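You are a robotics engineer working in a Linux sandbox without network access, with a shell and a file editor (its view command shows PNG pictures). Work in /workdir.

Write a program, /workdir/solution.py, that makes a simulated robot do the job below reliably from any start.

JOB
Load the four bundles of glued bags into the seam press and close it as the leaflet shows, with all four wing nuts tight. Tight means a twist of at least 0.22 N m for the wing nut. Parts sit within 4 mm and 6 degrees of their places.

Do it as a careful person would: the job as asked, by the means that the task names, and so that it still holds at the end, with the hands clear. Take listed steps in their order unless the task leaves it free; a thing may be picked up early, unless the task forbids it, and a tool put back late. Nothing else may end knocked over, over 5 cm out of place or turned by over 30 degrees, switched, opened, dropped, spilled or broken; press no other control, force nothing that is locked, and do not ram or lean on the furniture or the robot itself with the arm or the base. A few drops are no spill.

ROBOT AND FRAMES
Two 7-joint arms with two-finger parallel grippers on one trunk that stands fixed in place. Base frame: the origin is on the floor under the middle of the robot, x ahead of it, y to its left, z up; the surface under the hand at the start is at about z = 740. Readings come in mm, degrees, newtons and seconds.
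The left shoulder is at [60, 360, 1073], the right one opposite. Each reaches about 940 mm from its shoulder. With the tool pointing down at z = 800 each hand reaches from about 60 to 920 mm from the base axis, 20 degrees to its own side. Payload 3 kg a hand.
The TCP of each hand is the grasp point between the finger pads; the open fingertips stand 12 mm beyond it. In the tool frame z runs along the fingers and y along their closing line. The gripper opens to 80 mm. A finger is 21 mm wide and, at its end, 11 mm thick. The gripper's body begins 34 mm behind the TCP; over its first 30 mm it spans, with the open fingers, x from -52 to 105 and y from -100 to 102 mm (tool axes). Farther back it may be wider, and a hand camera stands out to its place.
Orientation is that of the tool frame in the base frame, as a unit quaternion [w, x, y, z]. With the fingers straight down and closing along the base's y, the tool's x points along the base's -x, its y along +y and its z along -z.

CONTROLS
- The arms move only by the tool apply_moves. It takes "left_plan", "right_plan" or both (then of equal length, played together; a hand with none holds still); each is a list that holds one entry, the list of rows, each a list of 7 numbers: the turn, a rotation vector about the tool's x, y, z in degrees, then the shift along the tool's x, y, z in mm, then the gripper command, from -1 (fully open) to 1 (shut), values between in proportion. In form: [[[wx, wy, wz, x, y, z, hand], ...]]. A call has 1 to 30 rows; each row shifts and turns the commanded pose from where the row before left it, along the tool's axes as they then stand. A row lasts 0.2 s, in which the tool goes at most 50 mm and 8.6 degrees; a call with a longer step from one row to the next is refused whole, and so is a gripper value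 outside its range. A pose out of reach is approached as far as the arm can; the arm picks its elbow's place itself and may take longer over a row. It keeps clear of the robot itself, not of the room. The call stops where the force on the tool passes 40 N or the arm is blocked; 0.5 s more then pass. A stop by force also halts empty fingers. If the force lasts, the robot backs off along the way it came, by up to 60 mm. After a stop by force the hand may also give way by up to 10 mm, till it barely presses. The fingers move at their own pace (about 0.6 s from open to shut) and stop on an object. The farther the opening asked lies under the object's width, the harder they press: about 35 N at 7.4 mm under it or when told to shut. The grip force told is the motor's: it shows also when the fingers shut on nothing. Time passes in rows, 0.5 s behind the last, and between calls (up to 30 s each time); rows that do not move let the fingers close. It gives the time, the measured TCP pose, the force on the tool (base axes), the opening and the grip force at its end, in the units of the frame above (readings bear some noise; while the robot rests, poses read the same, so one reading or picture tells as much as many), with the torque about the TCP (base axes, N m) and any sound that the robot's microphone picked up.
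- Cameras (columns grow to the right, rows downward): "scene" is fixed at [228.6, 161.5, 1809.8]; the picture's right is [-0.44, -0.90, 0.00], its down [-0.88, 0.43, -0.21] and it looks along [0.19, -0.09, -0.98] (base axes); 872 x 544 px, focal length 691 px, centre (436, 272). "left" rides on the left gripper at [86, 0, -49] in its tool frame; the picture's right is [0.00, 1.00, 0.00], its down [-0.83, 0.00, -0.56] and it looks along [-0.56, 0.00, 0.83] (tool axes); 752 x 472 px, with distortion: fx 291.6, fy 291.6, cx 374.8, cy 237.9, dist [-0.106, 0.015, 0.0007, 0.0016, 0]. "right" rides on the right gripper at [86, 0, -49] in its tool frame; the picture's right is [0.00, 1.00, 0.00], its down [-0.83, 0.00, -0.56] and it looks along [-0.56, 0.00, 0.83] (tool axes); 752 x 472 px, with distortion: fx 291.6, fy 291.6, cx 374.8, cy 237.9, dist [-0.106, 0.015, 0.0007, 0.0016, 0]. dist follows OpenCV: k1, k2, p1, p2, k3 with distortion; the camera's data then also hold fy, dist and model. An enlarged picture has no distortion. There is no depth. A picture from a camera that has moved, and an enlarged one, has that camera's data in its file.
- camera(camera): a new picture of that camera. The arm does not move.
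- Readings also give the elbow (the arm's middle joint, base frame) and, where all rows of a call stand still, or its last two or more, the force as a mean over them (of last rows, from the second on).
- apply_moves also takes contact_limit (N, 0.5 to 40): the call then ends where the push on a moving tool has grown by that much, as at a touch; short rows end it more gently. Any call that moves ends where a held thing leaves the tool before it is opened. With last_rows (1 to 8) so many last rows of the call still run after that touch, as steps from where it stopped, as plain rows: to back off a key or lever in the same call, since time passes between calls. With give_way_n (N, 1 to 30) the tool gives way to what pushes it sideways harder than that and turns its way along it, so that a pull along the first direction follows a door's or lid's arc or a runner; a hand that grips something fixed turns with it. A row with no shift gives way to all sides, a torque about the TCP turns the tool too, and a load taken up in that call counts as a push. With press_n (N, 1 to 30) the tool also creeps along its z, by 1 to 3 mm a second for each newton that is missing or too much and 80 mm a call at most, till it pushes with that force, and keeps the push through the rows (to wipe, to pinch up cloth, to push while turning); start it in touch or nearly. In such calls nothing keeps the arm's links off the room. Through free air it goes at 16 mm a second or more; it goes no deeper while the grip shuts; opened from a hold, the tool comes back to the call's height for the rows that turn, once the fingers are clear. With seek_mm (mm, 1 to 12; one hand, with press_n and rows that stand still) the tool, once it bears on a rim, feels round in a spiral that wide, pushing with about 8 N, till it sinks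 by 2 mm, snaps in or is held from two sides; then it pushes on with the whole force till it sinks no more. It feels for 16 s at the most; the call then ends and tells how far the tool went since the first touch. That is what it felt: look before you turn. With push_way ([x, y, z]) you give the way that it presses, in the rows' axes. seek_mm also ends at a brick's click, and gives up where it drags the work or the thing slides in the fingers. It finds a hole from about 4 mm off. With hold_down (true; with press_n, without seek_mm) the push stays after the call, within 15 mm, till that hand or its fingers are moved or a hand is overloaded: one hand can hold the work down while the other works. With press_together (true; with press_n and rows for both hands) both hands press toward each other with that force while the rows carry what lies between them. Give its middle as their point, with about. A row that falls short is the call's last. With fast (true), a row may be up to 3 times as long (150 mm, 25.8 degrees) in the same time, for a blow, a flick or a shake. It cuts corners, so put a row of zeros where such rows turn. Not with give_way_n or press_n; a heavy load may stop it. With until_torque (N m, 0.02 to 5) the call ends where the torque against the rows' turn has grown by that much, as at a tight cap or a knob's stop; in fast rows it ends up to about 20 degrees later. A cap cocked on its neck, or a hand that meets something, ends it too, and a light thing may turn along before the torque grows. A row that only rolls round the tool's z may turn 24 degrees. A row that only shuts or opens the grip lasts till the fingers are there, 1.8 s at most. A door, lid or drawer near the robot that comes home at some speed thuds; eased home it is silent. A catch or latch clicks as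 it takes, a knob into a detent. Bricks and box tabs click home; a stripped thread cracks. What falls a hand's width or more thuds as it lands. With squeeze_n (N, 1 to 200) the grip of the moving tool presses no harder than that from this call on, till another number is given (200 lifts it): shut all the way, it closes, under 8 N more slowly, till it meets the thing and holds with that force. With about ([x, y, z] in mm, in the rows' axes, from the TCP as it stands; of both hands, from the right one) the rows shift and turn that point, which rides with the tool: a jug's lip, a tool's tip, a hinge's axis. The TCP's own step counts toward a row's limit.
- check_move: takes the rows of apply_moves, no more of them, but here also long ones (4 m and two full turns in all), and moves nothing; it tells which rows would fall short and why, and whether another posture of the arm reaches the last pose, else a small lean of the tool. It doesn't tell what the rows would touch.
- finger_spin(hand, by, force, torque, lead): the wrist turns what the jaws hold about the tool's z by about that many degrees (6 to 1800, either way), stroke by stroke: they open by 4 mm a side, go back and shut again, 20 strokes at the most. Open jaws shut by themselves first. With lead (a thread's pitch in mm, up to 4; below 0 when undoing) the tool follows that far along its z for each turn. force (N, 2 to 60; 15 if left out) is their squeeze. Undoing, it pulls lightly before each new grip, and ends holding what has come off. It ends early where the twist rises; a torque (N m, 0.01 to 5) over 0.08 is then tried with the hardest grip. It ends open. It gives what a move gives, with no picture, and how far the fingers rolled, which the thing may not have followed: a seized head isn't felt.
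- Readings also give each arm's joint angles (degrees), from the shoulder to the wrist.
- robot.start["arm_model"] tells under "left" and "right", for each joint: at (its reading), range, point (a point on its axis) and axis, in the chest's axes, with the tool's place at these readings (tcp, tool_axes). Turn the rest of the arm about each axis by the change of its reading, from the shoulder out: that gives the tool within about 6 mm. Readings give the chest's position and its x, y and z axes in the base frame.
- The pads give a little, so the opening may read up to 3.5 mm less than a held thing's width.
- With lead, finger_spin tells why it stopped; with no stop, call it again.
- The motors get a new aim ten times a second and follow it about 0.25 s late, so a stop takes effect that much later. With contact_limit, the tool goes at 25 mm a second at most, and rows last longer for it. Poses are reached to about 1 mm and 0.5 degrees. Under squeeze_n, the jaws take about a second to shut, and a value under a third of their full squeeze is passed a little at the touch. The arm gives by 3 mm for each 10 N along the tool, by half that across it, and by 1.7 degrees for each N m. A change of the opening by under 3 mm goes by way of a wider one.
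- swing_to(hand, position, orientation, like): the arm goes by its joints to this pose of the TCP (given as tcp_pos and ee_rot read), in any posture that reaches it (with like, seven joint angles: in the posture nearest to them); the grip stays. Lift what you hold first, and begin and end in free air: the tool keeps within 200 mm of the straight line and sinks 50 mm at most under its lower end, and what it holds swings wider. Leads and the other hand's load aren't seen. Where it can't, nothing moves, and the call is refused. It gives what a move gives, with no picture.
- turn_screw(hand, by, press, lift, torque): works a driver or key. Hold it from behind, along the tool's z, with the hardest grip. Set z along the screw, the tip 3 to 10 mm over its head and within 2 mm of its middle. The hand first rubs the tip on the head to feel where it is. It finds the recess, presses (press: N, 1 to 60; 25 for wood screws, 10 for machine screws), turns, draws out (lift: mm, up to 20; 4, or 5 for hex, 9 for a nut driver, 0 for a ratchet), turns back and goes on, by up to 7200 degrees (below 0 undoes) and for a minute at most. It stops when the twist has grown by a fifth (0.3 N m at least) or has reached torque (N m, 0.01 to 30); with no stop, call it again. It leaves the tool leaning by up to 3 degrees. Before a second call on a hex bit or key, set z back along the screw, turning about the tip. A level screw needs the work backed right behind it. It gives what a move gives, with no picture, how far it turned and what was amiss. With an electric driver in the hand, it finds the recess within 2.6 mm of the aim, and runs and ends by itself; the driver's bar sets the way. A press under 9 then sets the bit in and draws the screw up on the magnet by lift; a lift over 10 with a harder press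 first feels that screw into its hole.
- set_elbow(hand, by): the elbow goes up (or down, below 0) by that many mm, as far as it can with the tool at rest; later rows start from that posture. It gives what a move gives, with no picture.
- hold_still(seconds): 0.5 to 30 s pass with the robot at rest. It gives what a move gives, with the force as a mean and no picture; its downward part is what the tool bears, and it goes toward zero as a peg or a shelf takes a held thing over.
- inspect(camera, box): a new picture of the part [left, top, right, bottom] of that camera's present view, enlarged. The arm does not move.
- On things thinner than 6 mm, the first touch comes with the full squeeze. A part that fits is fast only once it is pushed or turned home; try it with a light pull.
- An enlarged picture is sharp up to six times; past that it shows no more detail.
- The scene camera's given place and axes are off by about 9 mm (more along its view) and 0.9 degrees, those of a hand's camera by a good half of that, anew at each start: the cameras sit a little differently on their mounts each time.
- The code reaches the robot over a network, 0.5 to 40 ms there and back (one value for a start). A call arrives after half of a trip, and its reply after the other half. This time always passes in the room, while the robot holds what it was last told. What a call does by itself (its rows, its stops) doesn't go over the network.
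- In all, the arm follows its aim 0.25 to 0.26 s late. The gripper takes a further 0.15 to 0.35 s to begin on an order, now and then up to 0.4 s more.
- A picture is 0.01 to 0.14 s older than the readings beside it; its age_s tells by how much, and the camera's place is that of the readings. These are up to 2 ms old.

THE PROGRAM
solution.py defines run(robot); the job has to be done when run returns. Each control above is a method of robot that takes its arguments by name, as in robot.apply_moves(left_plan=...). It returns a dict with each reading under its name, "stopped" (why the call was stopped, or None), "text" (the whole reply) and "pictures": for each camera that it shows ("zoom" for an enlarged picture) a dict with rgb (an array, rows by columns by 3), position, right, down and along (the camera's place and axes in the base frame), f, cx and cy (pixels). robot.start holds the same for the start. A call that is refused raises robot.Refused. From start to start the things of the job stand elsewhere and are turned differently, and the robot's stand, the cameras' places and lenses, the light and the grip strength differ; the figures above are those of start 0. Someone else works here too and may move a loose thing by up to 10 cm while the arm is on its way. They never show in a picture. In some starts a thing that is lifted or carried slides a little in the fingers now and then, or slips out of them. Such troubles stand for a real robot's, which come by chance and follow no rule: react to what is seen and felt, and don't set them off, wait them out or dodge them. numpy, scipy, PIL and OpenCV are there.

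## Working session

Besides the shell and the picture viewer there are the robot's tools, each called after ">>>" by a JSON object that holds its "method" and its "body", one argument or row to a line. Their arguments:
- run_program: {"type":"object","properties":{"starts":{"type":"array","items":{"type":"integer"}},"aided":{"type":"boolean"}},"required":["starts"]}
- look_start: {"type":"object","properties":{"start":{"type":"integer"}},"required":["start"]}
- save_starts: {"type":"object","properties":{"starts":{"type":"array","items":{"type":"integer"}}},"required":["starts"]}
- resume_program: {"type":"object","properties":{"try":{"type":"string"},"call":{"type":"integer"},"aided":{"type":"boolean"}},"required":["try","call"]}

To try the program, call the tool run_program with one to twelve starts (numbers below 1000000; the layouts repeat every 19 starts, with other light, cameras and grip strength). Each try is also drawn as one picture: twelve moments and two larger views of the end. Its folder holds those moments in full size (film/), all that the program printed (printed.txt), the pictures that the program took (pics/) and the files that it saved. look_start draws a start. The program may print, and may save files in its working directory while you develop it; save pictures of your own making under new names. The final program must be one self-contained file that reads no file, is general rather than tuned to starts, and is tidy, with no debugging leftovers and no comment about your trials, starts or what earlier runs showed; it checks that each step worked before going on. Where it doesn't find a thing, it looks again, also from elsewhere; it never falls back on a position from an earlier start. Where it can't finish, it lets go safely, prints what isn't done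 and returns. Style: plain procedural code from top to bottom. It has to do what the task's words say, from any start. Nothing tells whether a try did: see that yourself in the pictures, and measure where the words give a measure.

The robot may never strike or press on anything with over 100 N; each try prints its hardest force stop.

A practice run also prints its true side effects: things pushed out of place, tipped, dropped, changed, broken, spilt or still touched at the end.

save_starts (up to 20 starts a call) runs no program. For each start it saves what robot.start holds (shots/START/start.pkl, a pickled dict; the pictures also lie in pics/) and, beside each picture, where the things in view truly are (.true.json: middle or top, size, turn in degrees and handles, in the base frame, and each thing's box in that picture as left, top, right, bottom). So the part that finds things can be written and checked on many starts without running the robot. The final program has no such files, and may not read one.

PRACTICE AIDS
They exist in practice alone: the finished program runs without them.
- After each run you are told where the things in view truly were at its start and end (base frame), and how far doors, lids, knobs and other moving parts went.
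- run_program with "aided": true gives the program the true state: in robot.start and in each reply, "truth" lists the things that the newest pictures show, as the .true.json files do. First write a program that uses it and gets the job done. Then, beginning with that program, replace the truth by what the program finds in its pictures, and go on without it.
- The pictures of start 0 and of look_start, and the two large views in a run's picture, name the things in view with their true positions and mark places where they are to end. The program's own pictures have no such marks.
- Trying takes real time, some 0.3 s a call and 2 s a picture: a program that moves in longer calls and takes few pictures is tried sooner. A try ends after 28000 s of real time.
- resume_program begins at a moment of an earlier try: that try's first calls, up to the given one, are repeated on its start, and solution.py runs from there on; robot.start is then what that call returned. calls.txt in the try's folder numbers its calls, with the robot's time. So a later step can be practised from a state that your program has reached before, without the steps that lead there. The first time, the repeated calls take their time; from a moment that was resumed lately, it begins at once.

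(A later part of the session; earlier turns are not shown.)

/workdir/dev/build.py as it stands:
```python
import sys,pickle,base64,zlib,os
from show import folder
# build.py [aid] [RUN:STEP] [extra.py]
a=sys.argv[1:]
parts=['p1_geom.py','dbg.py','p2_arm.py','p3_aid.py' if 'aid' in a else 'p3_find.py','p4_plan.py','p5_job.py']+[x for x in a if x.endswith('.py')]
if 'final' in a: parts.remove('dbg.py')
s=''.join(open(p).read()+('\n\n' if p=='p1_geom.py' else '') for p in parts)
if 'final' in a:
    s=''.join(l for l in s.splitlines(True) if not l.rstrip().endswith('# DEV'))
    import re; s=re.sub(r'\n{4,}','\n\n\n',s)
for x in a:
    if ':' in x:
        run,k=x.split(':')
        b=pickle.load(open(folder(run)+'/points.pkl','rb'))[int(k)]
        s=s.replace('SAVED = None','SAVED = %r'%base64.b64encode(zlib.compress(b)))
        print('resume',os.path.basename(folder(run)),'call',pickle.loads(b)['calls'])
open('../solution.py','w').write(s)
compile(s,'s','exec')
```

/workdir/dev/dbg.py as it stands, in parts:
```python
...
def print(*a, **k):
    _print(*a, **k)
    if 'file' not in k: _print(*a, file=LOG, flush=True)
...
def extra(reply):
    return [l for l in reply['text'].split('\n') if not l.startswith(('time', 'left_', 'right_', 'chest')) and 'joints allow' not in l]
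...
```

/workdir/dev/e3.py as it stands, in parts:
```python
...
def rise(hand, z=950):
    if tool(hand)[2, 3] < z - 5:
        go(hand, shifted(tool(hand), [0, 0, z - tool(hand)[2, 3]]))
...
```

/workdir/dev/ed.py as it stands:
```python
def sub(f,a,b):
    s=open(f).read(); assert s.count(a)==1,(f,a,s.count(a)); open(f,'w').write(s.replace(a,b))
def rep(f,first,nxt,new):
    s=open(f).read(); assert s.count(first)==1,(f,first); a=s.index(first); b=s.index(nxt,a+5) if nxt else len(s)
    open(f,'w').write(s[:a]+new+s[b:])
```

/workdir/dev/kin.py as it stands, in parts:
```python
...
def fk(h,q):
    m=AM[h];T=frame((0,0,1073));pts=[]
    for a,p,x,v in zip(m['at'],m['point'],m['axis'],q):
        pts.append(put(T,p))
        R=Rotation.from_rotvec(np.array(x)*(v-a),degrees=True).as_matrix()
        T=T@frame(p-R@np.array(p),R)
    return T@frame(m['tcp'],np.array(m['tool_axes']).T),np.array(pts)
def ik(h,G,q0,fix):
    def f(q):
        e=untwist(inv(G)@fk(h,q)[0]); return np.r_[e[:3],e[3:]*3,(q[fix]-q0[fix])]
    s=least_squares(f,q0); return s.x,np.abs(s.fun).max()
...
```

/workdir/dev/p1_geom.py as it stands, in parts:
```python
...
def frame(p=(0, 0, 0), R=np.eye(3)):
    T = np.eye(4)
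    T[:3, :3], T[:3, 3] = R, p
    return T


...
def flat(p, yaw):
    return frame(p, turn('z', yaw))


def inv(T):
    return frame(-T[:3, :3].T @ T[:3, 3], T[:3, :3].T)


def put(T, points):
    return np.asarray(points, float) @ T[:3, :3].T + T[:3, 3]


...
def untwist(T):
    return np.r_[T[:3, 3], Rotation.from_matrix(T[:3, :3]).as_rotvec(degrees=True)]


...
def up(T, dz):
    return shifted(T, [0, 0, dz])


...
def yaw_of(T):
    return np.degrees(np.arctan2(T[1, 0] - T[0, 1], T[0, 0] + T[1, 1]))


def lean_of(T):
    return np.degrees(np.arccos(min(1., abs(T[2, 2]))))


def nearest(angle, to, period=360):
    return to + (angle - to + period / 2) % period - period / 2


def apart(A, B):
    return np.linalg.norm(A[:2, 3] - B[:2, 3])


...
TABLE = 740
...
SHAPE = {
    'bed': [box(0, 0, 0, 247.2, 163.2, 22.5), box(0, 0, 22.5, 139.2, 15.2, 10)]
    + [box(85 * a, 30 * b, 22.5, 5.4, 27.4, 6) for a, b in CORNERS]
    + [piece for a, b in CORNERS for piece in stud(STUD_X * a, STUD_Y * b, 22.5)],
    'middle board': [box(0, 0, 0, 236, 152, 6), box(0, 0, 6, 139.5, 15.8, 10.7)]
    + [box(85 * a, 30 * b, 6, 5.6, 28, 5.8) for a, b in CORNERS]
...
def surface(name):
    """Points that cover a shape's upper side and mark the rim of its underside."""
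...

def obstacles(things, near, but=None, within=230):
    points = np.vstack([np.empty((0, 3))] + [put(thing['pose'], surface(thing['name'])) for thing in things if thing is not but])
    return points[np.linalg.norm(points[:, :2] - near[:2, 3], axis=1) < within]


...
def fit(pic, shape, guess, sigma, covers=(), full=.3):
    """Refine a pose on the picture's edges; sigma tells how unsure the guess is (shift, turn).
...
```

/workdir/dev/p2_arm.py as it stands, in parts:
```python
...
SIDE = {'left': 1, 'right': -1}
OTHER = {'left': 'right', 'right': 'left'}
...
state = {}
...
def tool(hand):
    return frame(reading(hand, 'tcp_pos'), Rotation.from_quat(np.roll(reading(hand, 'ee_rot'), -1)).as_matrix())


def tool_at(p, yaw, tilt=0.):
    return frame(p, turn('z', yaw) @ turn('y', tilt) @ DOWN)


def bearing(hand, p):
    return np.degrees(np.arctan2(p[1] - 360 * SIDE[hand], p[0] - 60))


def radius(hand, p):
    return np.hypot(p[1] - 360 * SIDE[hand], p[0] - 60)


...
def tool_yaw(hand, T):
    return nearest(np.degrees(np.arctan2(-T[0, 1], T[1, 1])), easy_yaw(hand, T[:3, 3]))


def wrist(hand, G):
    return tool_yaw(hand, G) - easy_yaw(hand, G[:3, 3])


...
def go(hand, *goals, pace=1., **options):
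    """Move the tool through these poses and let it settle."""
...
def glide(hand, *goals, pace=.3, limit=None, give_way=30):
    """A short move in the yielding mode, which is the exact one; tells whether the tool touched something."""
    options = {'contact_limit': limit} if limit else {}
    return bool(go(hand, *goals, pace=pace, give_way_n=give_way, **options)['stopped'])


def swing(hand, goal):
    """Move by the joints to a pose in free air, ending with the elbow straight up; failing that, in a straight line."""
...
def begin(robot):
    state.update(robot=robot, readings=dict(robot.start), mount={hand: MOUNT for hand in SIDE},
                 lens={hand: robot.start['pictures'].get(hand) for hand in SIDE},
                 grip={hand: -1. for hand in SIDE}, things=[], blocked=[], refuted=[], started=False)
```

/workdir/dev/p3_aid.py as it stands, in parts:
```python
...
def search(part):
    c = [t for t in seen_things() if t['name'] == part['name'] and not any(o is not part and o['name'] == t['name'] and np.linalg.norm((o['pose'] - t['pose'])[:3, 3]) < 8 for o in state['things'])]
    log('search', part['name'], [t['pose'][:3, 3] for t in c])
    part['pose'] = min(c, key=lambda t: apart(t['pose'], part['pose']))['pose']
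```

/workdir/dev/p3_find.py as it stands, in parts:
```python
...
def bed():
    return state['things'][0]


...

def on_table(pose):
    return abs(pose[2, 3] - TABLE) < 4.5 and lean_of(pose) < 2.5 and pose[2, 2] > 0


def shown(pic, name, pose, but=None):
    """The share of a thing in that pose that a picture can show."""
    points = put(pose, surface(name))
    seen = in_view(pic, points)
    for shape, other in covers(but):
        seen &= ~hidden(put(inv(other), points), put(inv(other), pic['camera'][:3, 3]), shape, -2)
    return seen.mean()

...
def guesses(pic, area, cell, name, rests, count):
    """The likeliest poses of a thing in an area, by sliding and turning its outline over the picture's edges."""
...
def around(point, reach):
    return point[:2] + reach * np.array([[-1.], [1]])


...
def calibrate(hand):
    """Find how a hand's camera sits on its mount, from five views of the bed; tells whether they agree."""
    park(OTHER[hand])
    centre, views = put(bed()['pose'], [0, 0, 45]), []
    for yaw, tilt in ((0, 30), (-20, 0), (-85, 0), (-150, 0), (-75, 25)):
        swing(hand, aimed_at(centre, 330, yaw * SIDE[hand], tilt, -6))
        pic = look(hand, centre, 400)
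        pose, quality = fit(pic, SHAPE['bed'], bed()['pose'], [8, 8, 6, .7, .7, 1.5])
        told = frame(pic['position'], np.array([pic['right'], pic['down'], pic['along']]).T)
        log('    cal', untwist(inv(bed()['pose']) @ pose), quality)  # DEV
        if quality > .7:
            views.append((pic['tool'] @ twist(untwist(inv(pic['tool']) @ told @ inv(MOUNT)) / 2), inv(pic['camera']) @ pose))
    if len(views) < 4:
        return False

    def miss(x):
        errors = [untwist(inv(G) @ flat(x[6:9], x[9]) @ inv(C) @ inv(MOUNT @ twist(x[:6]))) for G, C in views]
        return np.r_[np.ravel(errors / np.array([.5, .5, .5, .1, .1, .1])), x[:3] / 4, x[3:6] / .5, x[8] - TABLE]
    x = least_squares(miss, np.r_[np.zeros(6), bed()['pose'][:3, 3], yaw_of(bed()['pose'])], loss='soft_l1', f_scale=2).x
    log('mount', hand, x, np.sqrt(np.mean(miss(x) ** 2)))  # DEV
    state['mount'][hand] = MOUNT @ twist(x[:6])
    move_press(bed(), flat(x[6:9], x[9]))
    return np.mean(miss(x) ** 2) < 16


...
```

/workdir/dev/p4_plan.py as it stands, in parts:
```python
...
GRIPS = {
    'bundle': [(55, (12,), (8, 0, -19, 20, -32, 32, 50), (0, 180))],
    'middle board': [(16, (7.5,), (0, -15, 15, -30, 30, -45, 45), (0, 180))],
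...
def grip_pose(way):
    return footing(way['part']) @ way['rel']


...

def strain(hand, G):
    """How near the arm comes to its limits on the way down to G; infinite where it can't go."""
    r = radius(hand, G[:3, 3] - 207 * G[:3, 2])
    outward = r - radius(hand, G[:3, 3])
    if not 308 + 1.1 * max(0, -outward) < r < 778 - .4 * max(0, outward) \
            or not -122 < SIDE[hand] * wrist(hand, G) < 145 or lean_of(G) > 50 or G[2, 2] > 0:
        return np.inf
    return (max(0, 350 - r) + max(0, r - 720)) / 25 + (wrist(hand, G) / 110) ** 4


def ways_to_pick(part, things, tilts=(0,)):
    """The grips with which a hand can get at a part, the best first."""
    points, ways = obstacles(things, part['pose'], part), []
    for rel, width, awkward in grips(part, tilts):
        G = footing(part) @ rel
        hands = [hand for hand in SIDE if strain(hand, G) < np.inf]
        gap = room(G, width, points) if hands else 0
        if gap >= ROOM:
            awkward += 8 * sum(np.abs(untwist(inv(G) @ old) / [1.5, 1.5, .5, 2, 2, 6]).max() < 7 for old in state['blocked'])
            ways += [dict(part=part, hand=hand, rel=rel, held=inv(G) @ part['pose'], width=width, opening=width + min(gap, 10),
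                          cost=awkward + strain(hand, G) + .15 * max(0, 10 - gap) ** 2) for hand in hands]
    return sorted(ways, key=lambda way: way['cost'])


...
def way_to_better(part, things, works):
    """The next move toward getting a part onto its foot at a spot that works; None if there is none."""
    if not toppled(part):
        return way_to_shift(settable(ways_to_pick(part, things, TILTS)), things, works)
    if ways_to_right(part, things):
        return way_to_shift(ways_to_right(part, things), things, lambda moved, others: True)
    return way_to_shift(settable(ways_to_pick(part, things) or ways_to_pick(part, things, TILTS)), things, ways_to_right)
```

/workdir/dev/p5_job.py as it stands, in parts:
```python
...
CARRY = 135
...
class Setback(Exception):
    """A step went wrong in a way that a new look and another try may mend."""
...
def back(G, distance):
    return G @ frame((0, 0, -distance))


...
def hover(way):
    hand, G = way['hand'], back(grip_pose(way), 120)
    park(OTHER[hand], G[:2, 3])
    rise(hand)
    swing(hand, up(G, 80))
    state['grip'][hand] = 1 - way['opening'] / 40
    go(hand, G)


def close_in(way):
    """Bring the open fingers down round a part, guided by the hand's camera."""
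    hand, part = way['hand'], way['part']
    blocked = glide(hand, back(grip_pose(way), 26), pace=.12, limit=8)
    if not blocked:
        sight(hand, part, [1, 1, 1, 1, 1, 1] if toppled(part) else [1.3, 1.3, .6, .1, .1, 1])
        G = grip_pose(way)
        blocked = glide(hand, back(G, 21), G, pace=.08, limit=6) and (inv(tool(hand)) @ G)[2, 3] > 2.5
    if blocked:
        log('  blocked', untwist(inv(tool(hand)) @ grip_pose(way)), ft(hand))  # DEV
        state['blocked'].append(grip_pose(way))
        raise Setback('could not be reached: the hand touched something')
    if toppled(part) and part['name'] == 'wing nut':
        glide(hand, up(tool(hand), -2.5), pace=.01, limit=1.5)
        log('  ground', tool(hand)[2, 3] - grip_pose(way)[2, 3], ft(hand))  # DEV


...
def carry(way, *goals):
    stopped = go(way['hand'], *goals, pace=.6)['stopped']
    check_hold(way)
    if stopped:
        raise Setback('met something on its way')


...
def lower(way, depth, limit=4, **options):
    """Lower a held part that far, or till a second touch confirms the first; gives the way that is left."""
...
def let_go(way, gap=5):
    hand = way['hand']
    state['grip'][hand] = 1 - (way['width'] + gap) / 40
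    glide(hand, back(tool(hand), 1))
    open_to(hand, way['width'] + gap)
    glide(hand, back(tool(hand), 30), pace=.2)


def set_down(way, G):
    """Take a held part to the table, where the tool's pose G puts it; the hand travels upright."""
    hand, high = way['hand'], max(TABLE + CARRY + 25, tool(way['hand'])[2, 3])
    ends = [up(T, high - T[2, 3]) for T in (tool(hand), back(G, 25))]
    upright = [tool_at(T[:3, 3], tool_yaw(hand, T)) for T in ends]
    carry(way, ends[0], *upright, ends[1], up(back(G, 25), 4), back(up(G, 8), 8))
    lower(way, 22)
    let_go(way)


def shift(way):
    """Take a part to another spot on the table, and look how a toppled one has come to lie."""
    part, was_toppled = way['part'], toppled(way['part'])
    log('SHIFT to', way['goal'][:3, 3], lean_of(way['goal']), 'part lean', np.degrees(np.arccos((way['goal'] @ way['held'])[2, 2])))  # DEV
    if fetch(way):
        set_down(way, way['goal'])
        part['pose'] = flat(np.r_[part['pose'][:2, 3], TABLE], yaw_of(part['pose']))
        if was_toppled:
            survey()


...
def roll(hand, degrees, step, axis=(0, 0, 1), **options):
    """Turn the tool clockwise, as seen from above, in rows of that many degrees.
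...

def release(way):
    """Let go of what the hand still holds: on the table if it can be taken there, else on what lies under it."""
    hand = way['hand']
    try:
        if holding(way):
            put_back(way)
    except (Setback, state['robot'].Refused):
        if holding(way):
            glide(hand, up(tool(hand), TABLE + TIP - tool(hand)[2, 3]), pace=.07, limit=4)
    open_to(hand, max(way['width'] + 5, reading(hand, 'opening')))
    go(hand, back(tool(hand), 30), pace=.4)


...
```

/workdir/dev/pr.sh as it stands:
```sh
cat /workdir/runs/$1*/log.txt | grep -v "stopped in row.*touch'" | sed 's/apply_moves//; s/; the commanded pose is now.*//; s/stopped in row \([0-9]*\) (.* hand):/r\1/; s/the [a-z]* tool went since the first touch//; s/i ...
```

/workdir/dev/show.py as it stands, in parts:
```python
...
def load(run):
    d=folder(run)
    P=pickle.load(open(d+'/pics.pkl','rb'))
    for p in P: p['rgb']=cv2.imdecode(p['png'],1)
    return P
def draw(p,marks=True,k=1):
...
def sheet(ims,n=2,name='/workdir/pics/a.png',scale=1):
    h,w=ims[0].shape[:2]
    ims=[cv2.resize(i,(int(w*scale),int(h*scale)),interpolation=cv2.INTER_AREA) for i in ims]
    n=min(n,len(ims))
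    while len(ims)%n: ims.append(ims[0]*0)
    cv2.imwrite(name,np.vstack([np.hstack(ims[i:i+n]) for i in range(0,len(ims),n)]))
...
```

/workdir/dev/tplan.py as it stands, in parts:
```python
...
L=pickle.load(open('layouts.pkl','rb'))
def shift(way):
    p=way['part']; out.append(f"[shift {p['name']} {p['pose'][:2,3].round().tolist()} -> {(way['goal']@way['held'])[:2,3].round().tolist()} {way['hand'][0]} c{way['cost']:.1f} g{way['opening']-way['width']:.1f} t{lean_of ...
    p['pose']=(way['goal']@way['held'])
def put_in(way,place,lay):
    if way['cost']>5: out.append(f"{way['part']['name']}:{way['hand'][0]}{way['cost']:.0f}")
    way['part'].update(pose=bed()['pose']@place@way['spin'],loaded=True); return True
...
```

```bash
cd /workdir/dev; bash pr.sh 041_start52 260 | sed -n '/STEP 0/,/FETCH bundle/p' | grep -E "SHIFT|FETCH|\*|!|looking" | cut -c1-250; echo; bash pr.sh 041_start50 260 | sed -n '/STEP 0/,/FETCH bundle/p' | grep -E "SHIFT|FETCH|\*|!|looking" | cut -c1-200; python - <<'E'
from show import *
A=load('41.49');B=load('41.50');C=load('41.52')
ims=[draw(p) for p in A if p['call'] in (98,100)]+[draw(p) for p in B if p['call'] in (141,143)]
sheet(ims,2,scale=.7)
E
```

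```text
[78 77s] SHIFT to [ 637.7 -108.22 756.42] 12.0 part lean 0.0
[78 77s] FETCH clamp bar right [514.94 16.03 739.74] rel [12. 0. 16.42] 15.44 12.0 open 33.04 cost 2.78
[95 116s] SHIFT to [680. 40. 764.88] 36.0 part lean 0.0
[95 116s] FETCH wing nut right [679.41 33.53 740.37] rel [ 0. 0. 24.88] 68.54 36.0 open 51.16 cost 4.58
[108 146s] * ['the right forearm leant on something, up to 26 N', 'r12 the arm was blocked
The wing nut met something on its way; looking again.
[109 152s] * ['the right forearm leant on something, up to 4 N']
[135 189s] SHIFT to [680. 40. 764.88] 36.0 part lean 0.0
[135 189s] FETCH wing nut right [676.41 35.62 740.27] rel [ 0. 0. 24.88] 67.61 36.0 open 52 cost 4.46
[149 223s] * ['the right forearm leant on something, up to 21 N', 'r11 the arm was blocked (forearm on something outside)
The wing nut met something on its way; looking again.
[150 229s] * ['the right forearm leant on something, up to 8 N']
[176 266s] SHIFT to [680. 40. 764.88] 36.0 part lean 0.0
[176 266s] FETCH wing nut right [673.99 42.03 740.15] rel [ 0. 0. 24.88] 66.94 36.0 open 52 cost 4.46
[190 300s] * ['the right forearm leant on something, up to 25 N', 'r11 the arm was blocked (forearm on something outside)
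The wing nut slipped out of the fingers; looking again.
[191 302s] * ['the right forearm leant on something, up to 14 N']
[192 303s] * ['the right forearm leant on something, up to 9 N']
[219 330s] SHIFT to [ 460. -160. 754.] 0.0 part lean 0.0
[219 330s] FETCH washer right [ 450.73 -129.2 738.59] rel [ 0. 0. 14.] 26.19 0.0 open 30.75 cost 0.24
[237 367s] SHIFT to [500. 240. 754.] 0.0 part lean 0.0
[237 367s] FETCH washer right [268.31 107.95 739.42] rel [ 0. 0. 14.] -90.47 0.0 open 29.27 cost 1.57
[254 403s] SHIFT to [ 460. -220. 755.92] 12.0 part lean 0.0
[254 403s] FETCH washer left [ 272.07 -127.3 739.29] rel [ 0. 0. 15.92] -66.64 12.0 open 28.81 cost 3.1
[274 443s] FETCH bundle left [ 312.92 -238.27 737.63] rel [-19. 0. 24.] 21.84 0.0 open 65 cost 0.6

[98 80s] SHIFT to [638.65 163.96 754.5 ] 0.0 part lean 0.0
[98 80s] FETCH clamp bar left [623.49 132.88 738.31] rel [24. -0. 14.5] -21.9 0.0 open 34 cost 0.3
[115 119s] SHIFT to [680. 0. 764.23] 24.0 part lean nan
[115 119s] FETCH wing nut left [736.73 -5.92 740.17] rel [ 0. 0. 24.23] 48.82 24.0 open 49.22 cost 4.08
[133 157s] SHIFT to [540. 240. 755.92] 12.0 part lean 0.0
[133 157s] FETCH washer right [335.66 95.26 739.21] rel [ 0. 0. 15.92] 79.18 12.0 open 32 cost 1.71
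The washer is not where it was seen; looking again.
[166 198s] SHIFT to [540. 240. 757.88] 36.0 part lean 0.0
[166 198s] FETCH washer right [324.51 165.76 739.61] rel [ 0. 0. 17.88] 35.14 36.0 open 32 cost 4.33
[168 207s] ! swing refused right [ 559.9 -218.7 1229.6] [267.86 207.78 934.58]
[169 213s] * ['right hand out of reach, approached as far as the arm can: row 30 (row 30: the arm would meet the other arm; short by 20.0 mm and 5.0 degrees)']
[170 214s] * ['right hand out of reach, approached as far as the arm can: row 1 (row 1: the arm would meet the other arm; short by 7.0 mm and 2.0 degrees)']
[172 216s] * ['right hand out of reach, approached as far as the arm can: row 2 (row 2: the arm would meet the other arm; short by 23.0 mm and 2.0 degrees)']
[175 218s] * ["right hand out of reach, approached as far as the arm can: row 2 (row 2: the arm would meet the robot's body; short by 1.0 mm and 0.0 degrees)"]
[176 219s] * ["right hand out of reach, approached as far as the arm can: row 1 (row 1: the arm would meet the robot's body; short by 2.0 mm and 0.0 degrees)"]
[178 220s] * ["right hand out of reach, approached as far as the arm can: row 1 (row 1: the arm would meet the robot's body; short by 1.0 mm and 0.0 degrees)"]
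[179 221s] * ["right hand out of reach, approached as far as the arm can: row 1 (row 1: the arm would meet the robot's body; short by 2.0 mm and 0.0 degrees)"]
The washer was not gripped; looking again.
[182 224s] * ['right hand out of reach, approached as far as the arm can: row 1 (row 1: the arm would meet the other arm; short by 3.0 mm and 0.0 degrees)']
[183 225s] * ['right hand out of reach, approached as far as the arm can: row 1 (row 1: the arm would meet the other arm; short by 8.0 mm and 0.0 degrees)']
[200 240s] SHIFT to [540. 240. 757.88] 36.0 part lean 0.0
[200 240s] FETCH washer right [323.66 164.94 738.99] rel [ 0. 0. 17.88] 35.11 36.0 open 32 cost 4.33
[202 249s] ! swing refused right [ 560. -220.3 1229.6] [267.01 206.96 933.96]
[203 255s] * ['right hand out of reach, approached as far as the arm can: row 30 (row 30: the arm would meet the other arm; short by 21.0 mm and 5.0 degrees)']
[204 256s] * ['right hand out of reach, approached as far as the arm can: row 1 (row 1: the arm would meet the other arm; short by 7.0 mm and 2.0 degrees)']
[206 258s] * ['right hand out of reach, approached as far as the arm can: row 1 (row 1: the arm would meet the other arm; short by 8.0 mm and 1.0 degrees)']
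[209 262s] * ['the right wrist leant on something, up to 4 N', 'r9 the arm was blocked (arm near the other arm)
The washer could not be reached: the hand touched something; looking again.
[211 263s] * ['right hand out of reach, approached as far as the arm can: row 1 (row 1: the arm would meet the other arm; short by 4.0 mm and 0.0 degrees)']
[229 280s] SHIFT to [540. 220. 754.] 0.0 part lean 0.0
[229 280s] FETCH washer left [323.57 164.24 738.67] rel [ 0. 0. 14.] 45.04 0.0 open 30.7 cost 1.15
[247 321s] FETCH bundle left [ 352.4 -197.82 741.13] rel [-19. 0. 24.] 18.99 0.0 open 65 cost 0.61
```

View /workdir/pics/a.png

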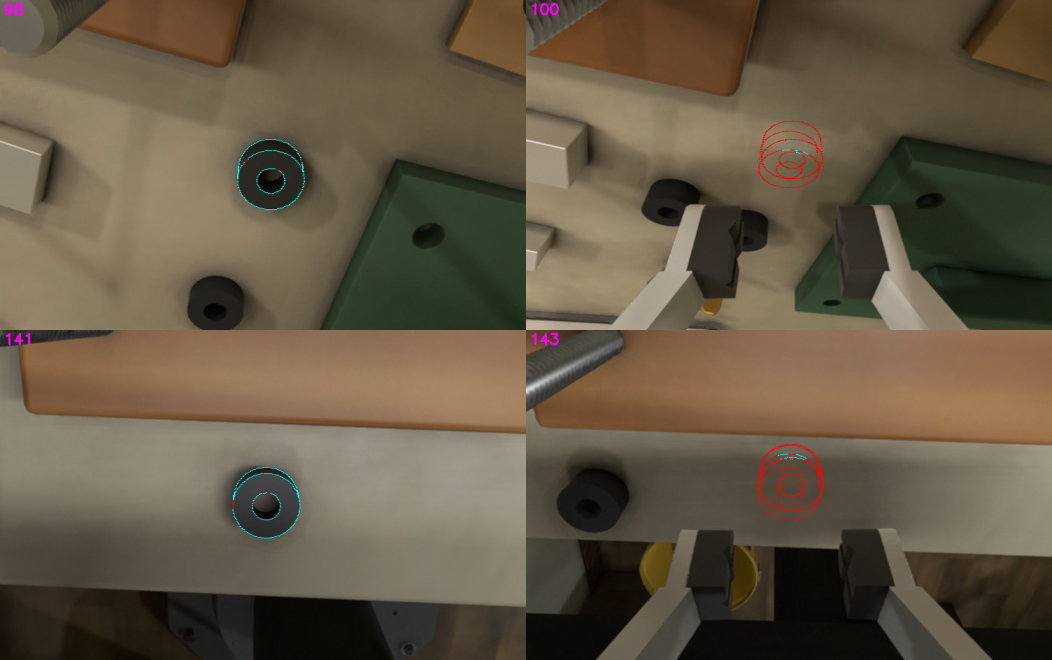

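View /workdir/runs/041_start52/film.png

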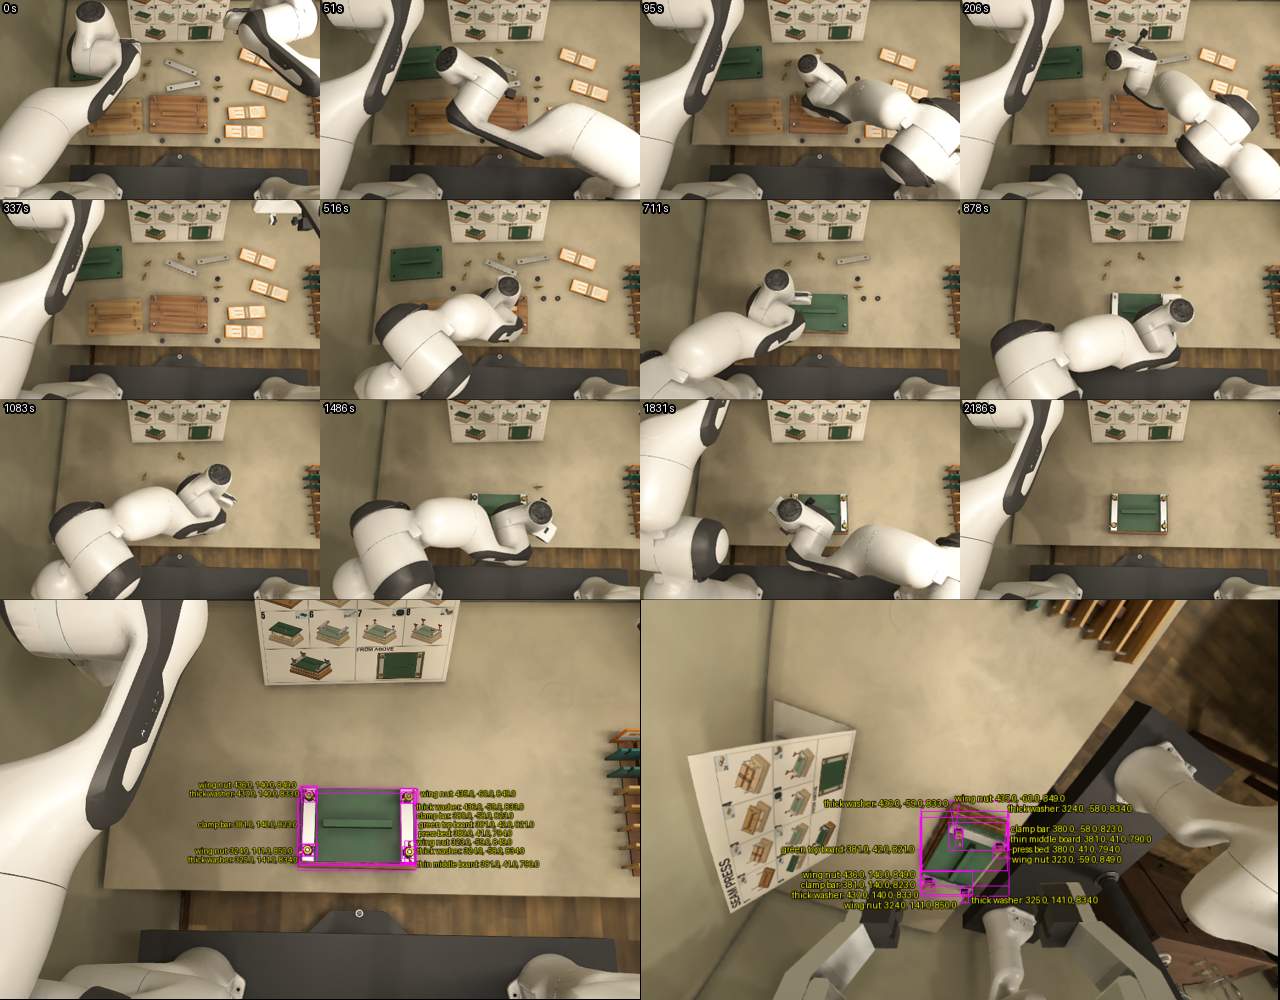

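```bash
cd /workdir/dev; cat > t16.py <<'E'
import pickle,sys
for f in ('p1_geom.py','p2_arm.py','p3_find.py','p4_plan.py','p5_job.py'): exec(open(f).read())
np.set_printoptions(suppress=True,precision=1,linewidth=200)
state.update(pickle.loads(pickle.load(open('/workdir/runs/041_start52/points.pkl','rb'))[0]))
things=state['things']
bar=min((t for t in things if t['name']=='clamp bar'),key=lambda t:t['pose'][0,3])
w=way_to_better(bar,things,easy_to_take); bar['pose']=w['goal']@w['held']
nut=min((t for t in things if t['name']=='wing nut'),key=lambda t:apart(t['pose'],frame((679,33,0))))
w=way_to_better(nut,things,easy_to_take)
import kin
for tag,G in (('pick',grip_pose(w)),('put',w['goal'])):
    hand=w['hand']; p=G[:3,3]-207*G[:3,2]
    q=np.array([-SIDE[hand]*bearing(hand,p),30,0,110,0,40,SIDE[hand]*(tool_yaw(hand,G)-bearing(hand,p))])
    q,e=kin.ik(hand,G,q,2); pts=kin.fk(hand,q)[1]
    P=obstacles(things,G,nut,600)
    W=pts[4]; k=np.linalg.norm(P-W,axis=1).argmin()
    print(tag,G[:3,3],G[:3,2],q,e,'elbow',pts[3],'W',W,'nearest',P[k],np.linalg.norm(P[k]-W))
print([ (t['name'],t['pose'][:3,3]) for t in things if t['name'] in('bed','leaflet')])
E
python t16.py
```

```text
pick [679.4  33.5 765.3] [ 0.5 -0.3 -0.8] [ 37.4  55.4  -0.   82.8 -54.4  43.3 -67.1] 5.9685589803848416e-12 elbow [ 304.  -173.6 1184.3] W [556.2  19.  952.9] nearest [440.1 -59.1 848.8] 174.36311780999384
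put [680.   40.  764.9] [ 0.6  0.1 -0.8] [  51.3   57.8  -12.6   95.2   49.    -9.4 -195.4] 13.252130287334055 elbow [ 268.  -129.  1173.2] W [486.1   7.2 876.3] nearest [439.5 -57.2 847.1] 84.65572083810972
[('bed', array([381.9,  39.7, 739.8])), ('leaflet', array([723. ,  42.4, 741.7]))]
```

```bash
cd /workdir/dev; cat > x12.py <<'E'

def run(robot):
    begin(robot)
    for hand in SIDE: rise(hand, TABLE + 330)
    for hand in SIDE:
        s = SIDE[hand]
        swing(OTHER[hand], tool_at((690, -340 * s, 1230), 130 * s))
        swing(hand, tool_at((380, -200 * s, 950), -90 * s))
        for yaw in (-90, -135, -180):
            for y in (-200, -240, -280, -320, -360, -400):
                out = []
                for x in (200, 220, 240, 260, 280):
                    T = tool(hand); rows = []
                    for G in [tool_at((x, y * s, z), yaw * s) for z in (950, 880, 820, 790, 760)]:
                        rows.append([float(v) for v in np.roll(untwist(inv(T) @ G), 3)] + [-1.]); T = G
                    r = robot.check_move(**{hand + '_plan': [rows]})
                    t = ' '.join(extra(r))
                    if y == -320 and yaw == -90 and s > 0: print(x, t[:400])
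                    import re
                    m = re.search(r'row (\d+)[:,] ([a-z0-9\' ]*)', t)
                    out.append((m.group(1) + m.group(2)[-5:]) if m else 'ok')
                print(hand, yaw, y, out)
        swing(hand, tool_at((690, 340 * s, 1230), -130 * s))
E
python build.py x12.py
```

```text
(no output)
```

>>> {"method": "run_program", "body": {
  "starts": [55]
}}

```text
start 55: the program ran to its end; ended at 28 s after 194 calls; force stops 0; side effects: none; picture: runs/042_start55/film.png
truly, at the start (base frame, mm): press bed middle [299.0, -2.0, 794.0], turned -90.0 degrees; glued sleeve bundle middle [258.0, -321.0, 749.0], turned -94.0 degrees; glued sleeve bundle middle [344.0, -336.0, 749.0], turned -86.0 degrees; thin middle board middle [316.0, 286.0, 748.0], turned -91.0 degrees; glued sleeve bundle middle [435.0, -248.0, 749.0], turned -94.0 degrees; glued sleeve bundle middle [531.0, -290.0, 749.0], turned -98.0 degrees; green top board middle [495.0, 283.0, 756.0], turned -90.0 degrees; clamp bar middle [464.0, -42.0, 746.0], turned 1.0 degrees; clamp bar middle [411.0, -25.0, 746.0], turned 1.0 degrees; thick washer middle [549.0, 66.0, 744.0], turned 55.0 degrees; thick washer middle [434.0, 115.0, 744.0], turned -129.0 degrees; thick washer middle [570.0, -405.0, 744.0], turned 170.0 degrees; thick washer middle [627.0, -228.0, 744.0], turned 152.0 degrees; wing nut middle [538.0, 17.0, 751.0], turned 13.0 degrees; wing nut middle [569.0, 121.0, 751.0], turned 21.0 degrees; wing nut middle [539.0, -44.0, 751.0], turned -62.0 degrees
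truly, at the end (base frame, mm): press bed middle [299.0, -2.0, 794.0], turned -90.0 degrees; glued sleeve bundle middle [258.0, -321.0, 749.0], turned -94.0 degrees; glued sleeve bundle middle [344.0, -336.0, 749.0], turned -86.0 degrees; thin middle board middle [316.0, 286.0, 748.0], turned -91.0 degrees; glued sleeve bundle middle [435.0, -248.0, 749.0], turned -94.0 degrees; glued sleeve bundle middle [531.0, -290.0, 749.0], turned -98.0 degrees; green top board middle [495.0, 283.0, 756.0], turned -90.0 degrees; clamp bar middle [464.0, -42.0, 746.0], turned 1.0 degrees; clamp bar middle [411.0, -25.0, 746.0], turned 1.0 degrees; thick washer middle [549.0, 66.0, 744.0], turned 55.0 degrees; thick washer middle [434.0, 115.0, 744.0], turned -129.0 degrees; thick washer middle [570.0, -405.0, 744.0], turned 170.0 degrees; thick washer middle [627.0, -228.0, 744.0], turned 152.0 degrees; wing nut middle [538.0, 17.0, 751.0], turned 13.0 degrees; wing nut middle [569.0, 121.0, 751.0], turned 21.0 degrees; wing nut middle [539.0, -44.0, 751.0], turned -62.0 degrees
'14', '1r arm', 'ok', 'ok', 'ok']
left -90 -280 ['12', '13', '45 ', 'ok', 'ok']
200 left hand would fall short: row 1, 2, 3, 4, 5 (row 1: the arm would meet the other arm; short by 41.0 mm and 0.0 degrees; no clear posture reaches the last pose from here)
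220 left hand would fall short: row 1, 2, 3, 4, 5 (row 1: the arm would meet the other arm; short by 19.0 mm and 0.0 degrees; no clear posture reaches the last pose from here)
240 left hand would fall short: row 3, 4, 5 (row 3: the arm would meet the robot's body; short by 16.0 mm and 0.0 degrees; no clear posture reaches the last pose from here; it does with the tool turned by [0.0, 30.0, 0.0] degrees about the base axes)
260 left hand would fall short: row 4, 5 (row 4: the arm would meet the robot's body; short by 4.0 mm and 0.0 degrees; no clear posture reaches the last pose from here; it does with the tool turned by [0.0, 15.0, 0.0] degrees about the base axes)
280 every row is in reach
left -90 -320 ['12', '12', '34', '45 ', 'ok']
left -90 -360 ['12', '12', '12', '23', 'ok']
left -90 -400 ['12', '12', '12', '12', '12']
left -135 -200 ['ok', 'ok', 'ok', 'ok', 'ok']
left -135 -240 ['ok', 'ok', 'ok', 'ok', 'ok']
left -135 -280 ['15 ', 'ok', 'ok', 'ok', 'ok']
left -135 -320 ['12', '23', 'ok', 'ok', 'ok']
left -135 -360 ['12', '12', '12', '23', 'ok']
left -135 -400 ['12', '12', '12', '12', '12']
left -180 -200 ['ok', 'ok', 'ok', 'ok', 'ok']
left -180 -240 ['ok', 'ok', 'ok', 'ok', 'ok']
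left -180 -280 ['5 body', 'ok', 'ok', 'ok', 'ok']
left -180 -320 ['23', '23', 'ok', 'ok', 'ok']
left -180 -360 ['12', '12', '12', '23', 'ok']
left -180 -400 ['12', '12', '12', '12', '12']
right -90 -200 ['ok', 'ok', 'ok', 'ok', 'ok']
right -90 -240 ['14', '1r arm', 'ok', 'ok', 'ok']
right -90 -280 ['12', '13', '45 ', 'ok', 'ok']
right -90 -320 ['12', '12', '34', '45 ', 'ok']
right -90 -360 ['12', '12', '12', '23', 'ok']
right -90 -400 ['12', '12', '12', '12', '12']
right -135 -200 ['ok', 'ok', 'ok', 'ok', 'ok']
right -135 -240 ['ok', 'ok', 'ok', 'ok', 'ok']
right -135 -280 ['15 ', 'ok', 'ok', 'ok', 'ok']
right -135 -320 ['12', '23', 'ok', 'ok', 'ok']
right -135 -360 ['12', '12', '12', '23', 'ok']
right -135 -400 ['12', '12', '12', '12', '12']
right -180 -200 ['ok', 'ok', 'ok', 'ok', 'ok']
right -180 -240 ['ok', 'ok', 'ok', 'ok', 'ok']
right -180 -280 ['5 body', 'ok', 'ok', 'ok', 'ok']
right -180 -320 ['12', '23', 'ok', 'ok', 'ok']
right -180 -360 ['12', '12', '12', '23', 'ok']
right -180 -400 ['12', '12', '12', '12', '12']
```

```bash
cd /workdir/dev; for f in p1_geom p2_arm p3_find p4_plan p5_job; do cp $f.py old/${f}_041.py; done; python - <<'E'
from ed import *
sub('p1_geom.py','''def obstacles(things, near, but=None, within=230):
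    points = np.vstack([np.empty((0, 3))] + [put(thing['pose'], surface(thing['name'])) for thing in things if thing is not but])
    return''','''def on_table(pose):
    return abs(pose[2, 3] - TABLE) < 4.5 and lean_of(pose) < 2.5 and pose[2, 2] > 0


def obstacles(things, near, but=None, within=230):
    """Points on the things round a pose; if that is on the table, all that stands on the table is put at its height."""
    points = [np.empty((0, 3))]
    for name, pose in [(thing['name'], thing['pose']) for thing in things if thing is not but]:
        points.append(put(up(pose, (near[2, 3] - pose[2, 3]) * (on_table(near) and on_table(pose))), surface(name)))
    points = np.vstack(points)
    return''')
sub('p3_find.py','''def on_table(pose):
    return abs(pose[2, 3] - TABLE) < 4.5 and lean_of(pose) < 2.5 and pose[2, 2] > 0


''','')
sub('p3_find.py','''        pose, quality = fit(pic, SHAPE['bed'], bed()['pose'], [8, 8, 6, .7, .7, 1.5])
''','''        poses = [flat(pose[:3, 3], nearest(yaw_of(pose), yaw_of(bed()['pose']), 180))
                 for pose in [bed()['pose']] + guesses(pic, around(centre, 50), 2.5, 'bed', [frame((0, 0, TABLE))], 2)]
        pose, quality = max((fit(pic, SHAPE['bed'], pose, [6, 6, 8, .7, .7, 1.5]) for pose in poses), key=lambda pair: pair[1])
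''')
sub('p4_plan.py','(8, 0, -19, 20, -32, 32, 50)','(8, 20, 32, 50)')
rep('p4_plan.py','def strain(hand, G):','def ways_to_pick(','''def cramped(hand, G):
    """Whether, on the way down to G, the hand comes near the other arm's base or the wrist comes near the press."""
    base = np.linalg.norm(put(G, [(0, -104, -70), (0, 104, -70), (0, 0, -330)])[:, :2] - (60, -360 * SIDE[hand]), axis=1)
    flange = put(G, (0, 0, -207))
    across = np.cross(G[:3, 2], ((60, 360 * SIDE[hand], 1473) - flange))
    across /= np.linalg.norm(across)
    joint = put(inv(bed()['pose']), flange + 88 * np.cross(across, G[:3, 2]) + np.outer((-70, 0, 70), across))
    return (base < (125, 125, 195)).any() or np.linalg.norm(np.maximum(np.abs(joint) - (105, 60, 120), 0), axis=1).min() < 70


def strain(hand, G):
    """How near the arm comes to its limits on the way down to G; infinite where it can't go."""
    r = radius(hand, G[:3, 3] - 207 * G[:3, 2])
    outward = r - radius(hand, G[:3, 3])
    if not 308 + 1.1 * max(0, -outward) < r < 778 - .4 * max(0, outward) \\
            or not -122 < SIDE[hand] * wrist(hand, G) < 145 or lean_of(G) > 50 or G[2, 2] > 0 or cramped(hand, G):
        return np.inf
    return (max(0, 350 - r) + max(0, r - 720)) / 25 + (wrist(hand, G) / 110) ** 4


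''')
sub('p4_plan.py',"awkward += 8 * sum(np.abs(untwist(inv(G) @ old) / [1.5, 1.5, .5, 2, 2, 6]).max() < 7 for old in state['blocked'])",
"awkward += 4 * sum((np.abs(untwist(inv(G) @ old)) < (10, 10, 4, 14, 14, 40)).all() for old in state['failed'])")
sub('p2_arm.py','blocked=[]','failed=[]')
sub('tplan.py','blocked=[]','failed=[]')
f='p5_job.py'
sub(f,'''    hand, G = way['hand'], back(grip_pose(way), 120)
''','''    hand, G = way['hand'], back(grip_pose(way), 120)
    way['tried'] = grip_pose(way)
''')
sub(f,'''    go(hand, G)


def close_in''','''    go(hand, G)
    if np.linalg.norm((tool(hand) - G)[:3, 3]) > 15:
        raise Setback('is out of reach for this grip')


def close_in''')
sub(f,'''        blocked = glide(hand, back(G, 21), G, pace=.08, limit=6) and (inv(tool(hand)) @ G)[2, 3] > 2.5
''','''        touched = glide(hand, back(G, 21), G, pace=.08, limit=6)
        blocked = (inv(tool(hand)) @ G)[2, 3] > (2.5 if touched else 5)
''')
sub(f,'''        state['blocked'].append(grip_pose(way))
        raise Setback('could not be reached: the hand touched something')''','''        raise Setback('could not be reached: the hand was stopped')''')
sub(f,"state['blocked'].append(grip_pose(way))","state['failed'].append(grip_pose(way))")
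sub(f,'''    release(way)
    if state['setbacks']''','''    state['failed'] += [way['tried']] if 'tried' in way else []
    release(way)
    if state['setbacks']''')
rep(f,'def set_down(way, G):','def shift(way):','''def set_down(way, G):
    """Take a held part to the table, where the tool's pose G puts it; the hand travels upright."""
    hand, body = way['hand'], put(way['held'], surface(way['part']['name']))
    ends = [tool(hand), back(G, 25)]
    path = [ends[0], *[tool_at(T[:3, 3], tool_yaw(hand, T)) for T in ends], ends[1]]
    high = max(tool(hand)[2, 3], TABLE + CARRY - min((body @ T[2, :3]).min() for T in path))
    carry(way, *[up(T, high - T[2, 3]) for T in path], up(back(G, 25), 4), back(up(G, 8), 8))
    lower(way, 22)
    let_go(way)


''')
sub(f,"np.degrees(np.arccos((way['goal'] @ way['held'])[2, 2]))","np.degrees(np.arccos(min(1, (way['goal'] @ way['held'])[2, 2])))")
sub('tplan.py',"    if way['cost']>5:","    if way['part']['name']=='bundle': out.append(f\"b{abs(way['rel'][0,3]):.0f}{way['hand'][0]}\")\n    if way['cost']>5:")
sub('tplan.py','[:330]','[:420]')
E
export OMP_NUM_THREADS=1; (python tplan.py 0 1 2 3 4 5 6 7 8 > /tmp/a.txt 2>&1 &  python tplan.py 9 10 11 12 13 14 15 16 17 18 > /tmp/b.txt 2>&1; wait); cat /tmp/a.txt /tmp/b.txt | sed 's/clamp //g; s/wing //g'
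```

```text
0 22.2 [washer [289, -89] -> [540, -40] l c0 g10 t0] [nut [269, 88] -> [480, 260] l c1.8 g10 t0] NONE bundle NONE bundle b8r b8l NONE bar
1 14.5 [bar [521, 96] -> [320, -40] r c6.6 g4.5 t0] NONE bundle NONE bundle b8l b8l
2 19.5 [bar [452, 39] -> [500, -100] l c3.2 g6.6 t12] [washer [216, 158] -> [520, 160] r c3.6 g7 t12] [washer [317, -127] -> [480, -40] l c4.2 g7 t24] [washer [377, -116] -> [520, -160] l c3.6 g6.2 t12] NONE bundle NONE bundle b8r b8r
3 21.0 [bar [562, -18] -> [580, -20] l c0 g10 t0] [washer [266, -42] -> [380, -220] r c2.9 g5.7 t0] NONE bundle NONE bundle b8r b8r NONE bar
4 19.4 [bar [522, 85] -> [520, 160] l c4.5 g9.5 t12] [bar [568, -10] -> [580, -20] l c0 g10 t0] [washer [267, -28] -> [340, -200] r c0.2 g10 t0] [nut [503, -77] -> [540, -120] l c3.1 g10 t24] NONE bundle NONE bundle b8r b8r [nut [540, -120] -> [540, -120] r c5.1 g10 t24] nut:l7
5 25.0 [washer [217, 17] -> [320, -180] l c1.6 g9.1 t12] NONE bundle NONE bundle b20l b50l bar:l11
6 28.1 NONE bundle NONE bundle b8l b8r NONE bar NONE bar
7 18.5 [bar [514, -67] -> [640, 60] l c0 g10 t0] [washer [263, -91] -> [320, 140] l c1.5 g7.6 t0] NONE bundle NONE bundle b8r b8r
8 21.2 [bar [513, -10] -> [580, 0] l c9.8 g3.5 t0] [bar [278, -67] -> [620, -180] r c9.8 g3.5 t0] [washer [276, 98] -> [540, 120] r c3.6 g7.9 t24] NONE bundle NONE bundle b8l b8r
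9 16.8 [bar [515, -57] -> [660, -120] r c0.6 g10 t0] NONE bundle NONE bundle b8r b8r
10 23.5 [bar [523, 0] -> [680, -40] l c0.2 g9 t0] [bar [569, -36] -> [680, -120] r c0.3 g10 t0] [washer [271, 118] -> [540, 120] l c1.3 g10 t0] NONE bundle NONE bundle b8l b8r washer:l6
11 17.1 [bar [551, 127] -> [660, -80] r c0 g10 t0] [washer [538, 276] -> [580, 220] l c0.5 g9 t0] NONE bundle NONE bundle b8r b8l
12 24.4 [bar [622, 134] -> [640, 140] l c0.4 g8.4 t0] [washer [335, 95] -> [540, 240] r c3.2 g10 t24] NONE bundle NONE bundle b8l b8l NONE bar
13 17.4 [bar [477, 15] -> [620, -60] r c8.3 g5.7 t24] [washer [326, 127] -> [320, 140] l c0 g10 t0] NONE bundle NONE bundle b8l b8r
14 20.3 [bar [514, 17] -> [640, -120] r c1.7 g8.1 t0] [washer [270, 107] -> [500, 240] r c3.8 g7.5 t24] [washer [453, -129] -> [460, -140] r c0 g10 t0] NONE bundle NONE bundle b8l b8l washer:r6
15 20.7 [bar [520, -50] -> [520, -80] l c2 g10 t12] [washer [328, -122] -> [560, -200] r c0 g10 t0] [washer [416, -124] -> [580, -120] r c0 g10 t0] NONE bundle NONE bundle b8r b50l
16 21.9 [bar [493, 75] -> [640, -80] l c9.8 g3.5 t0] [washer [429, -152] -> [420, -180] r c0.5 g8.1 t0] [washer [506, -88] -> [520, -80] l c0.1 g10 t0] NONE bundle NONE bundle b8l b8r
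17 21.8 [bar [464, -42] -> [520, -100] r c0.2 g9 t0] [washer [433, 115] -> [440, 120] r c0.1 g10 t0] NONE bundle NONE bundle b8l b8r NONE bar
18 23.9 [washer [526, -145] -> [440, -200] r c1.8 g8.9 t12] [nut [371, 138] -> [620, -100] l c1.4 g10 t12] NONE bundle NONE bundle b8r b8r NONE bar
```

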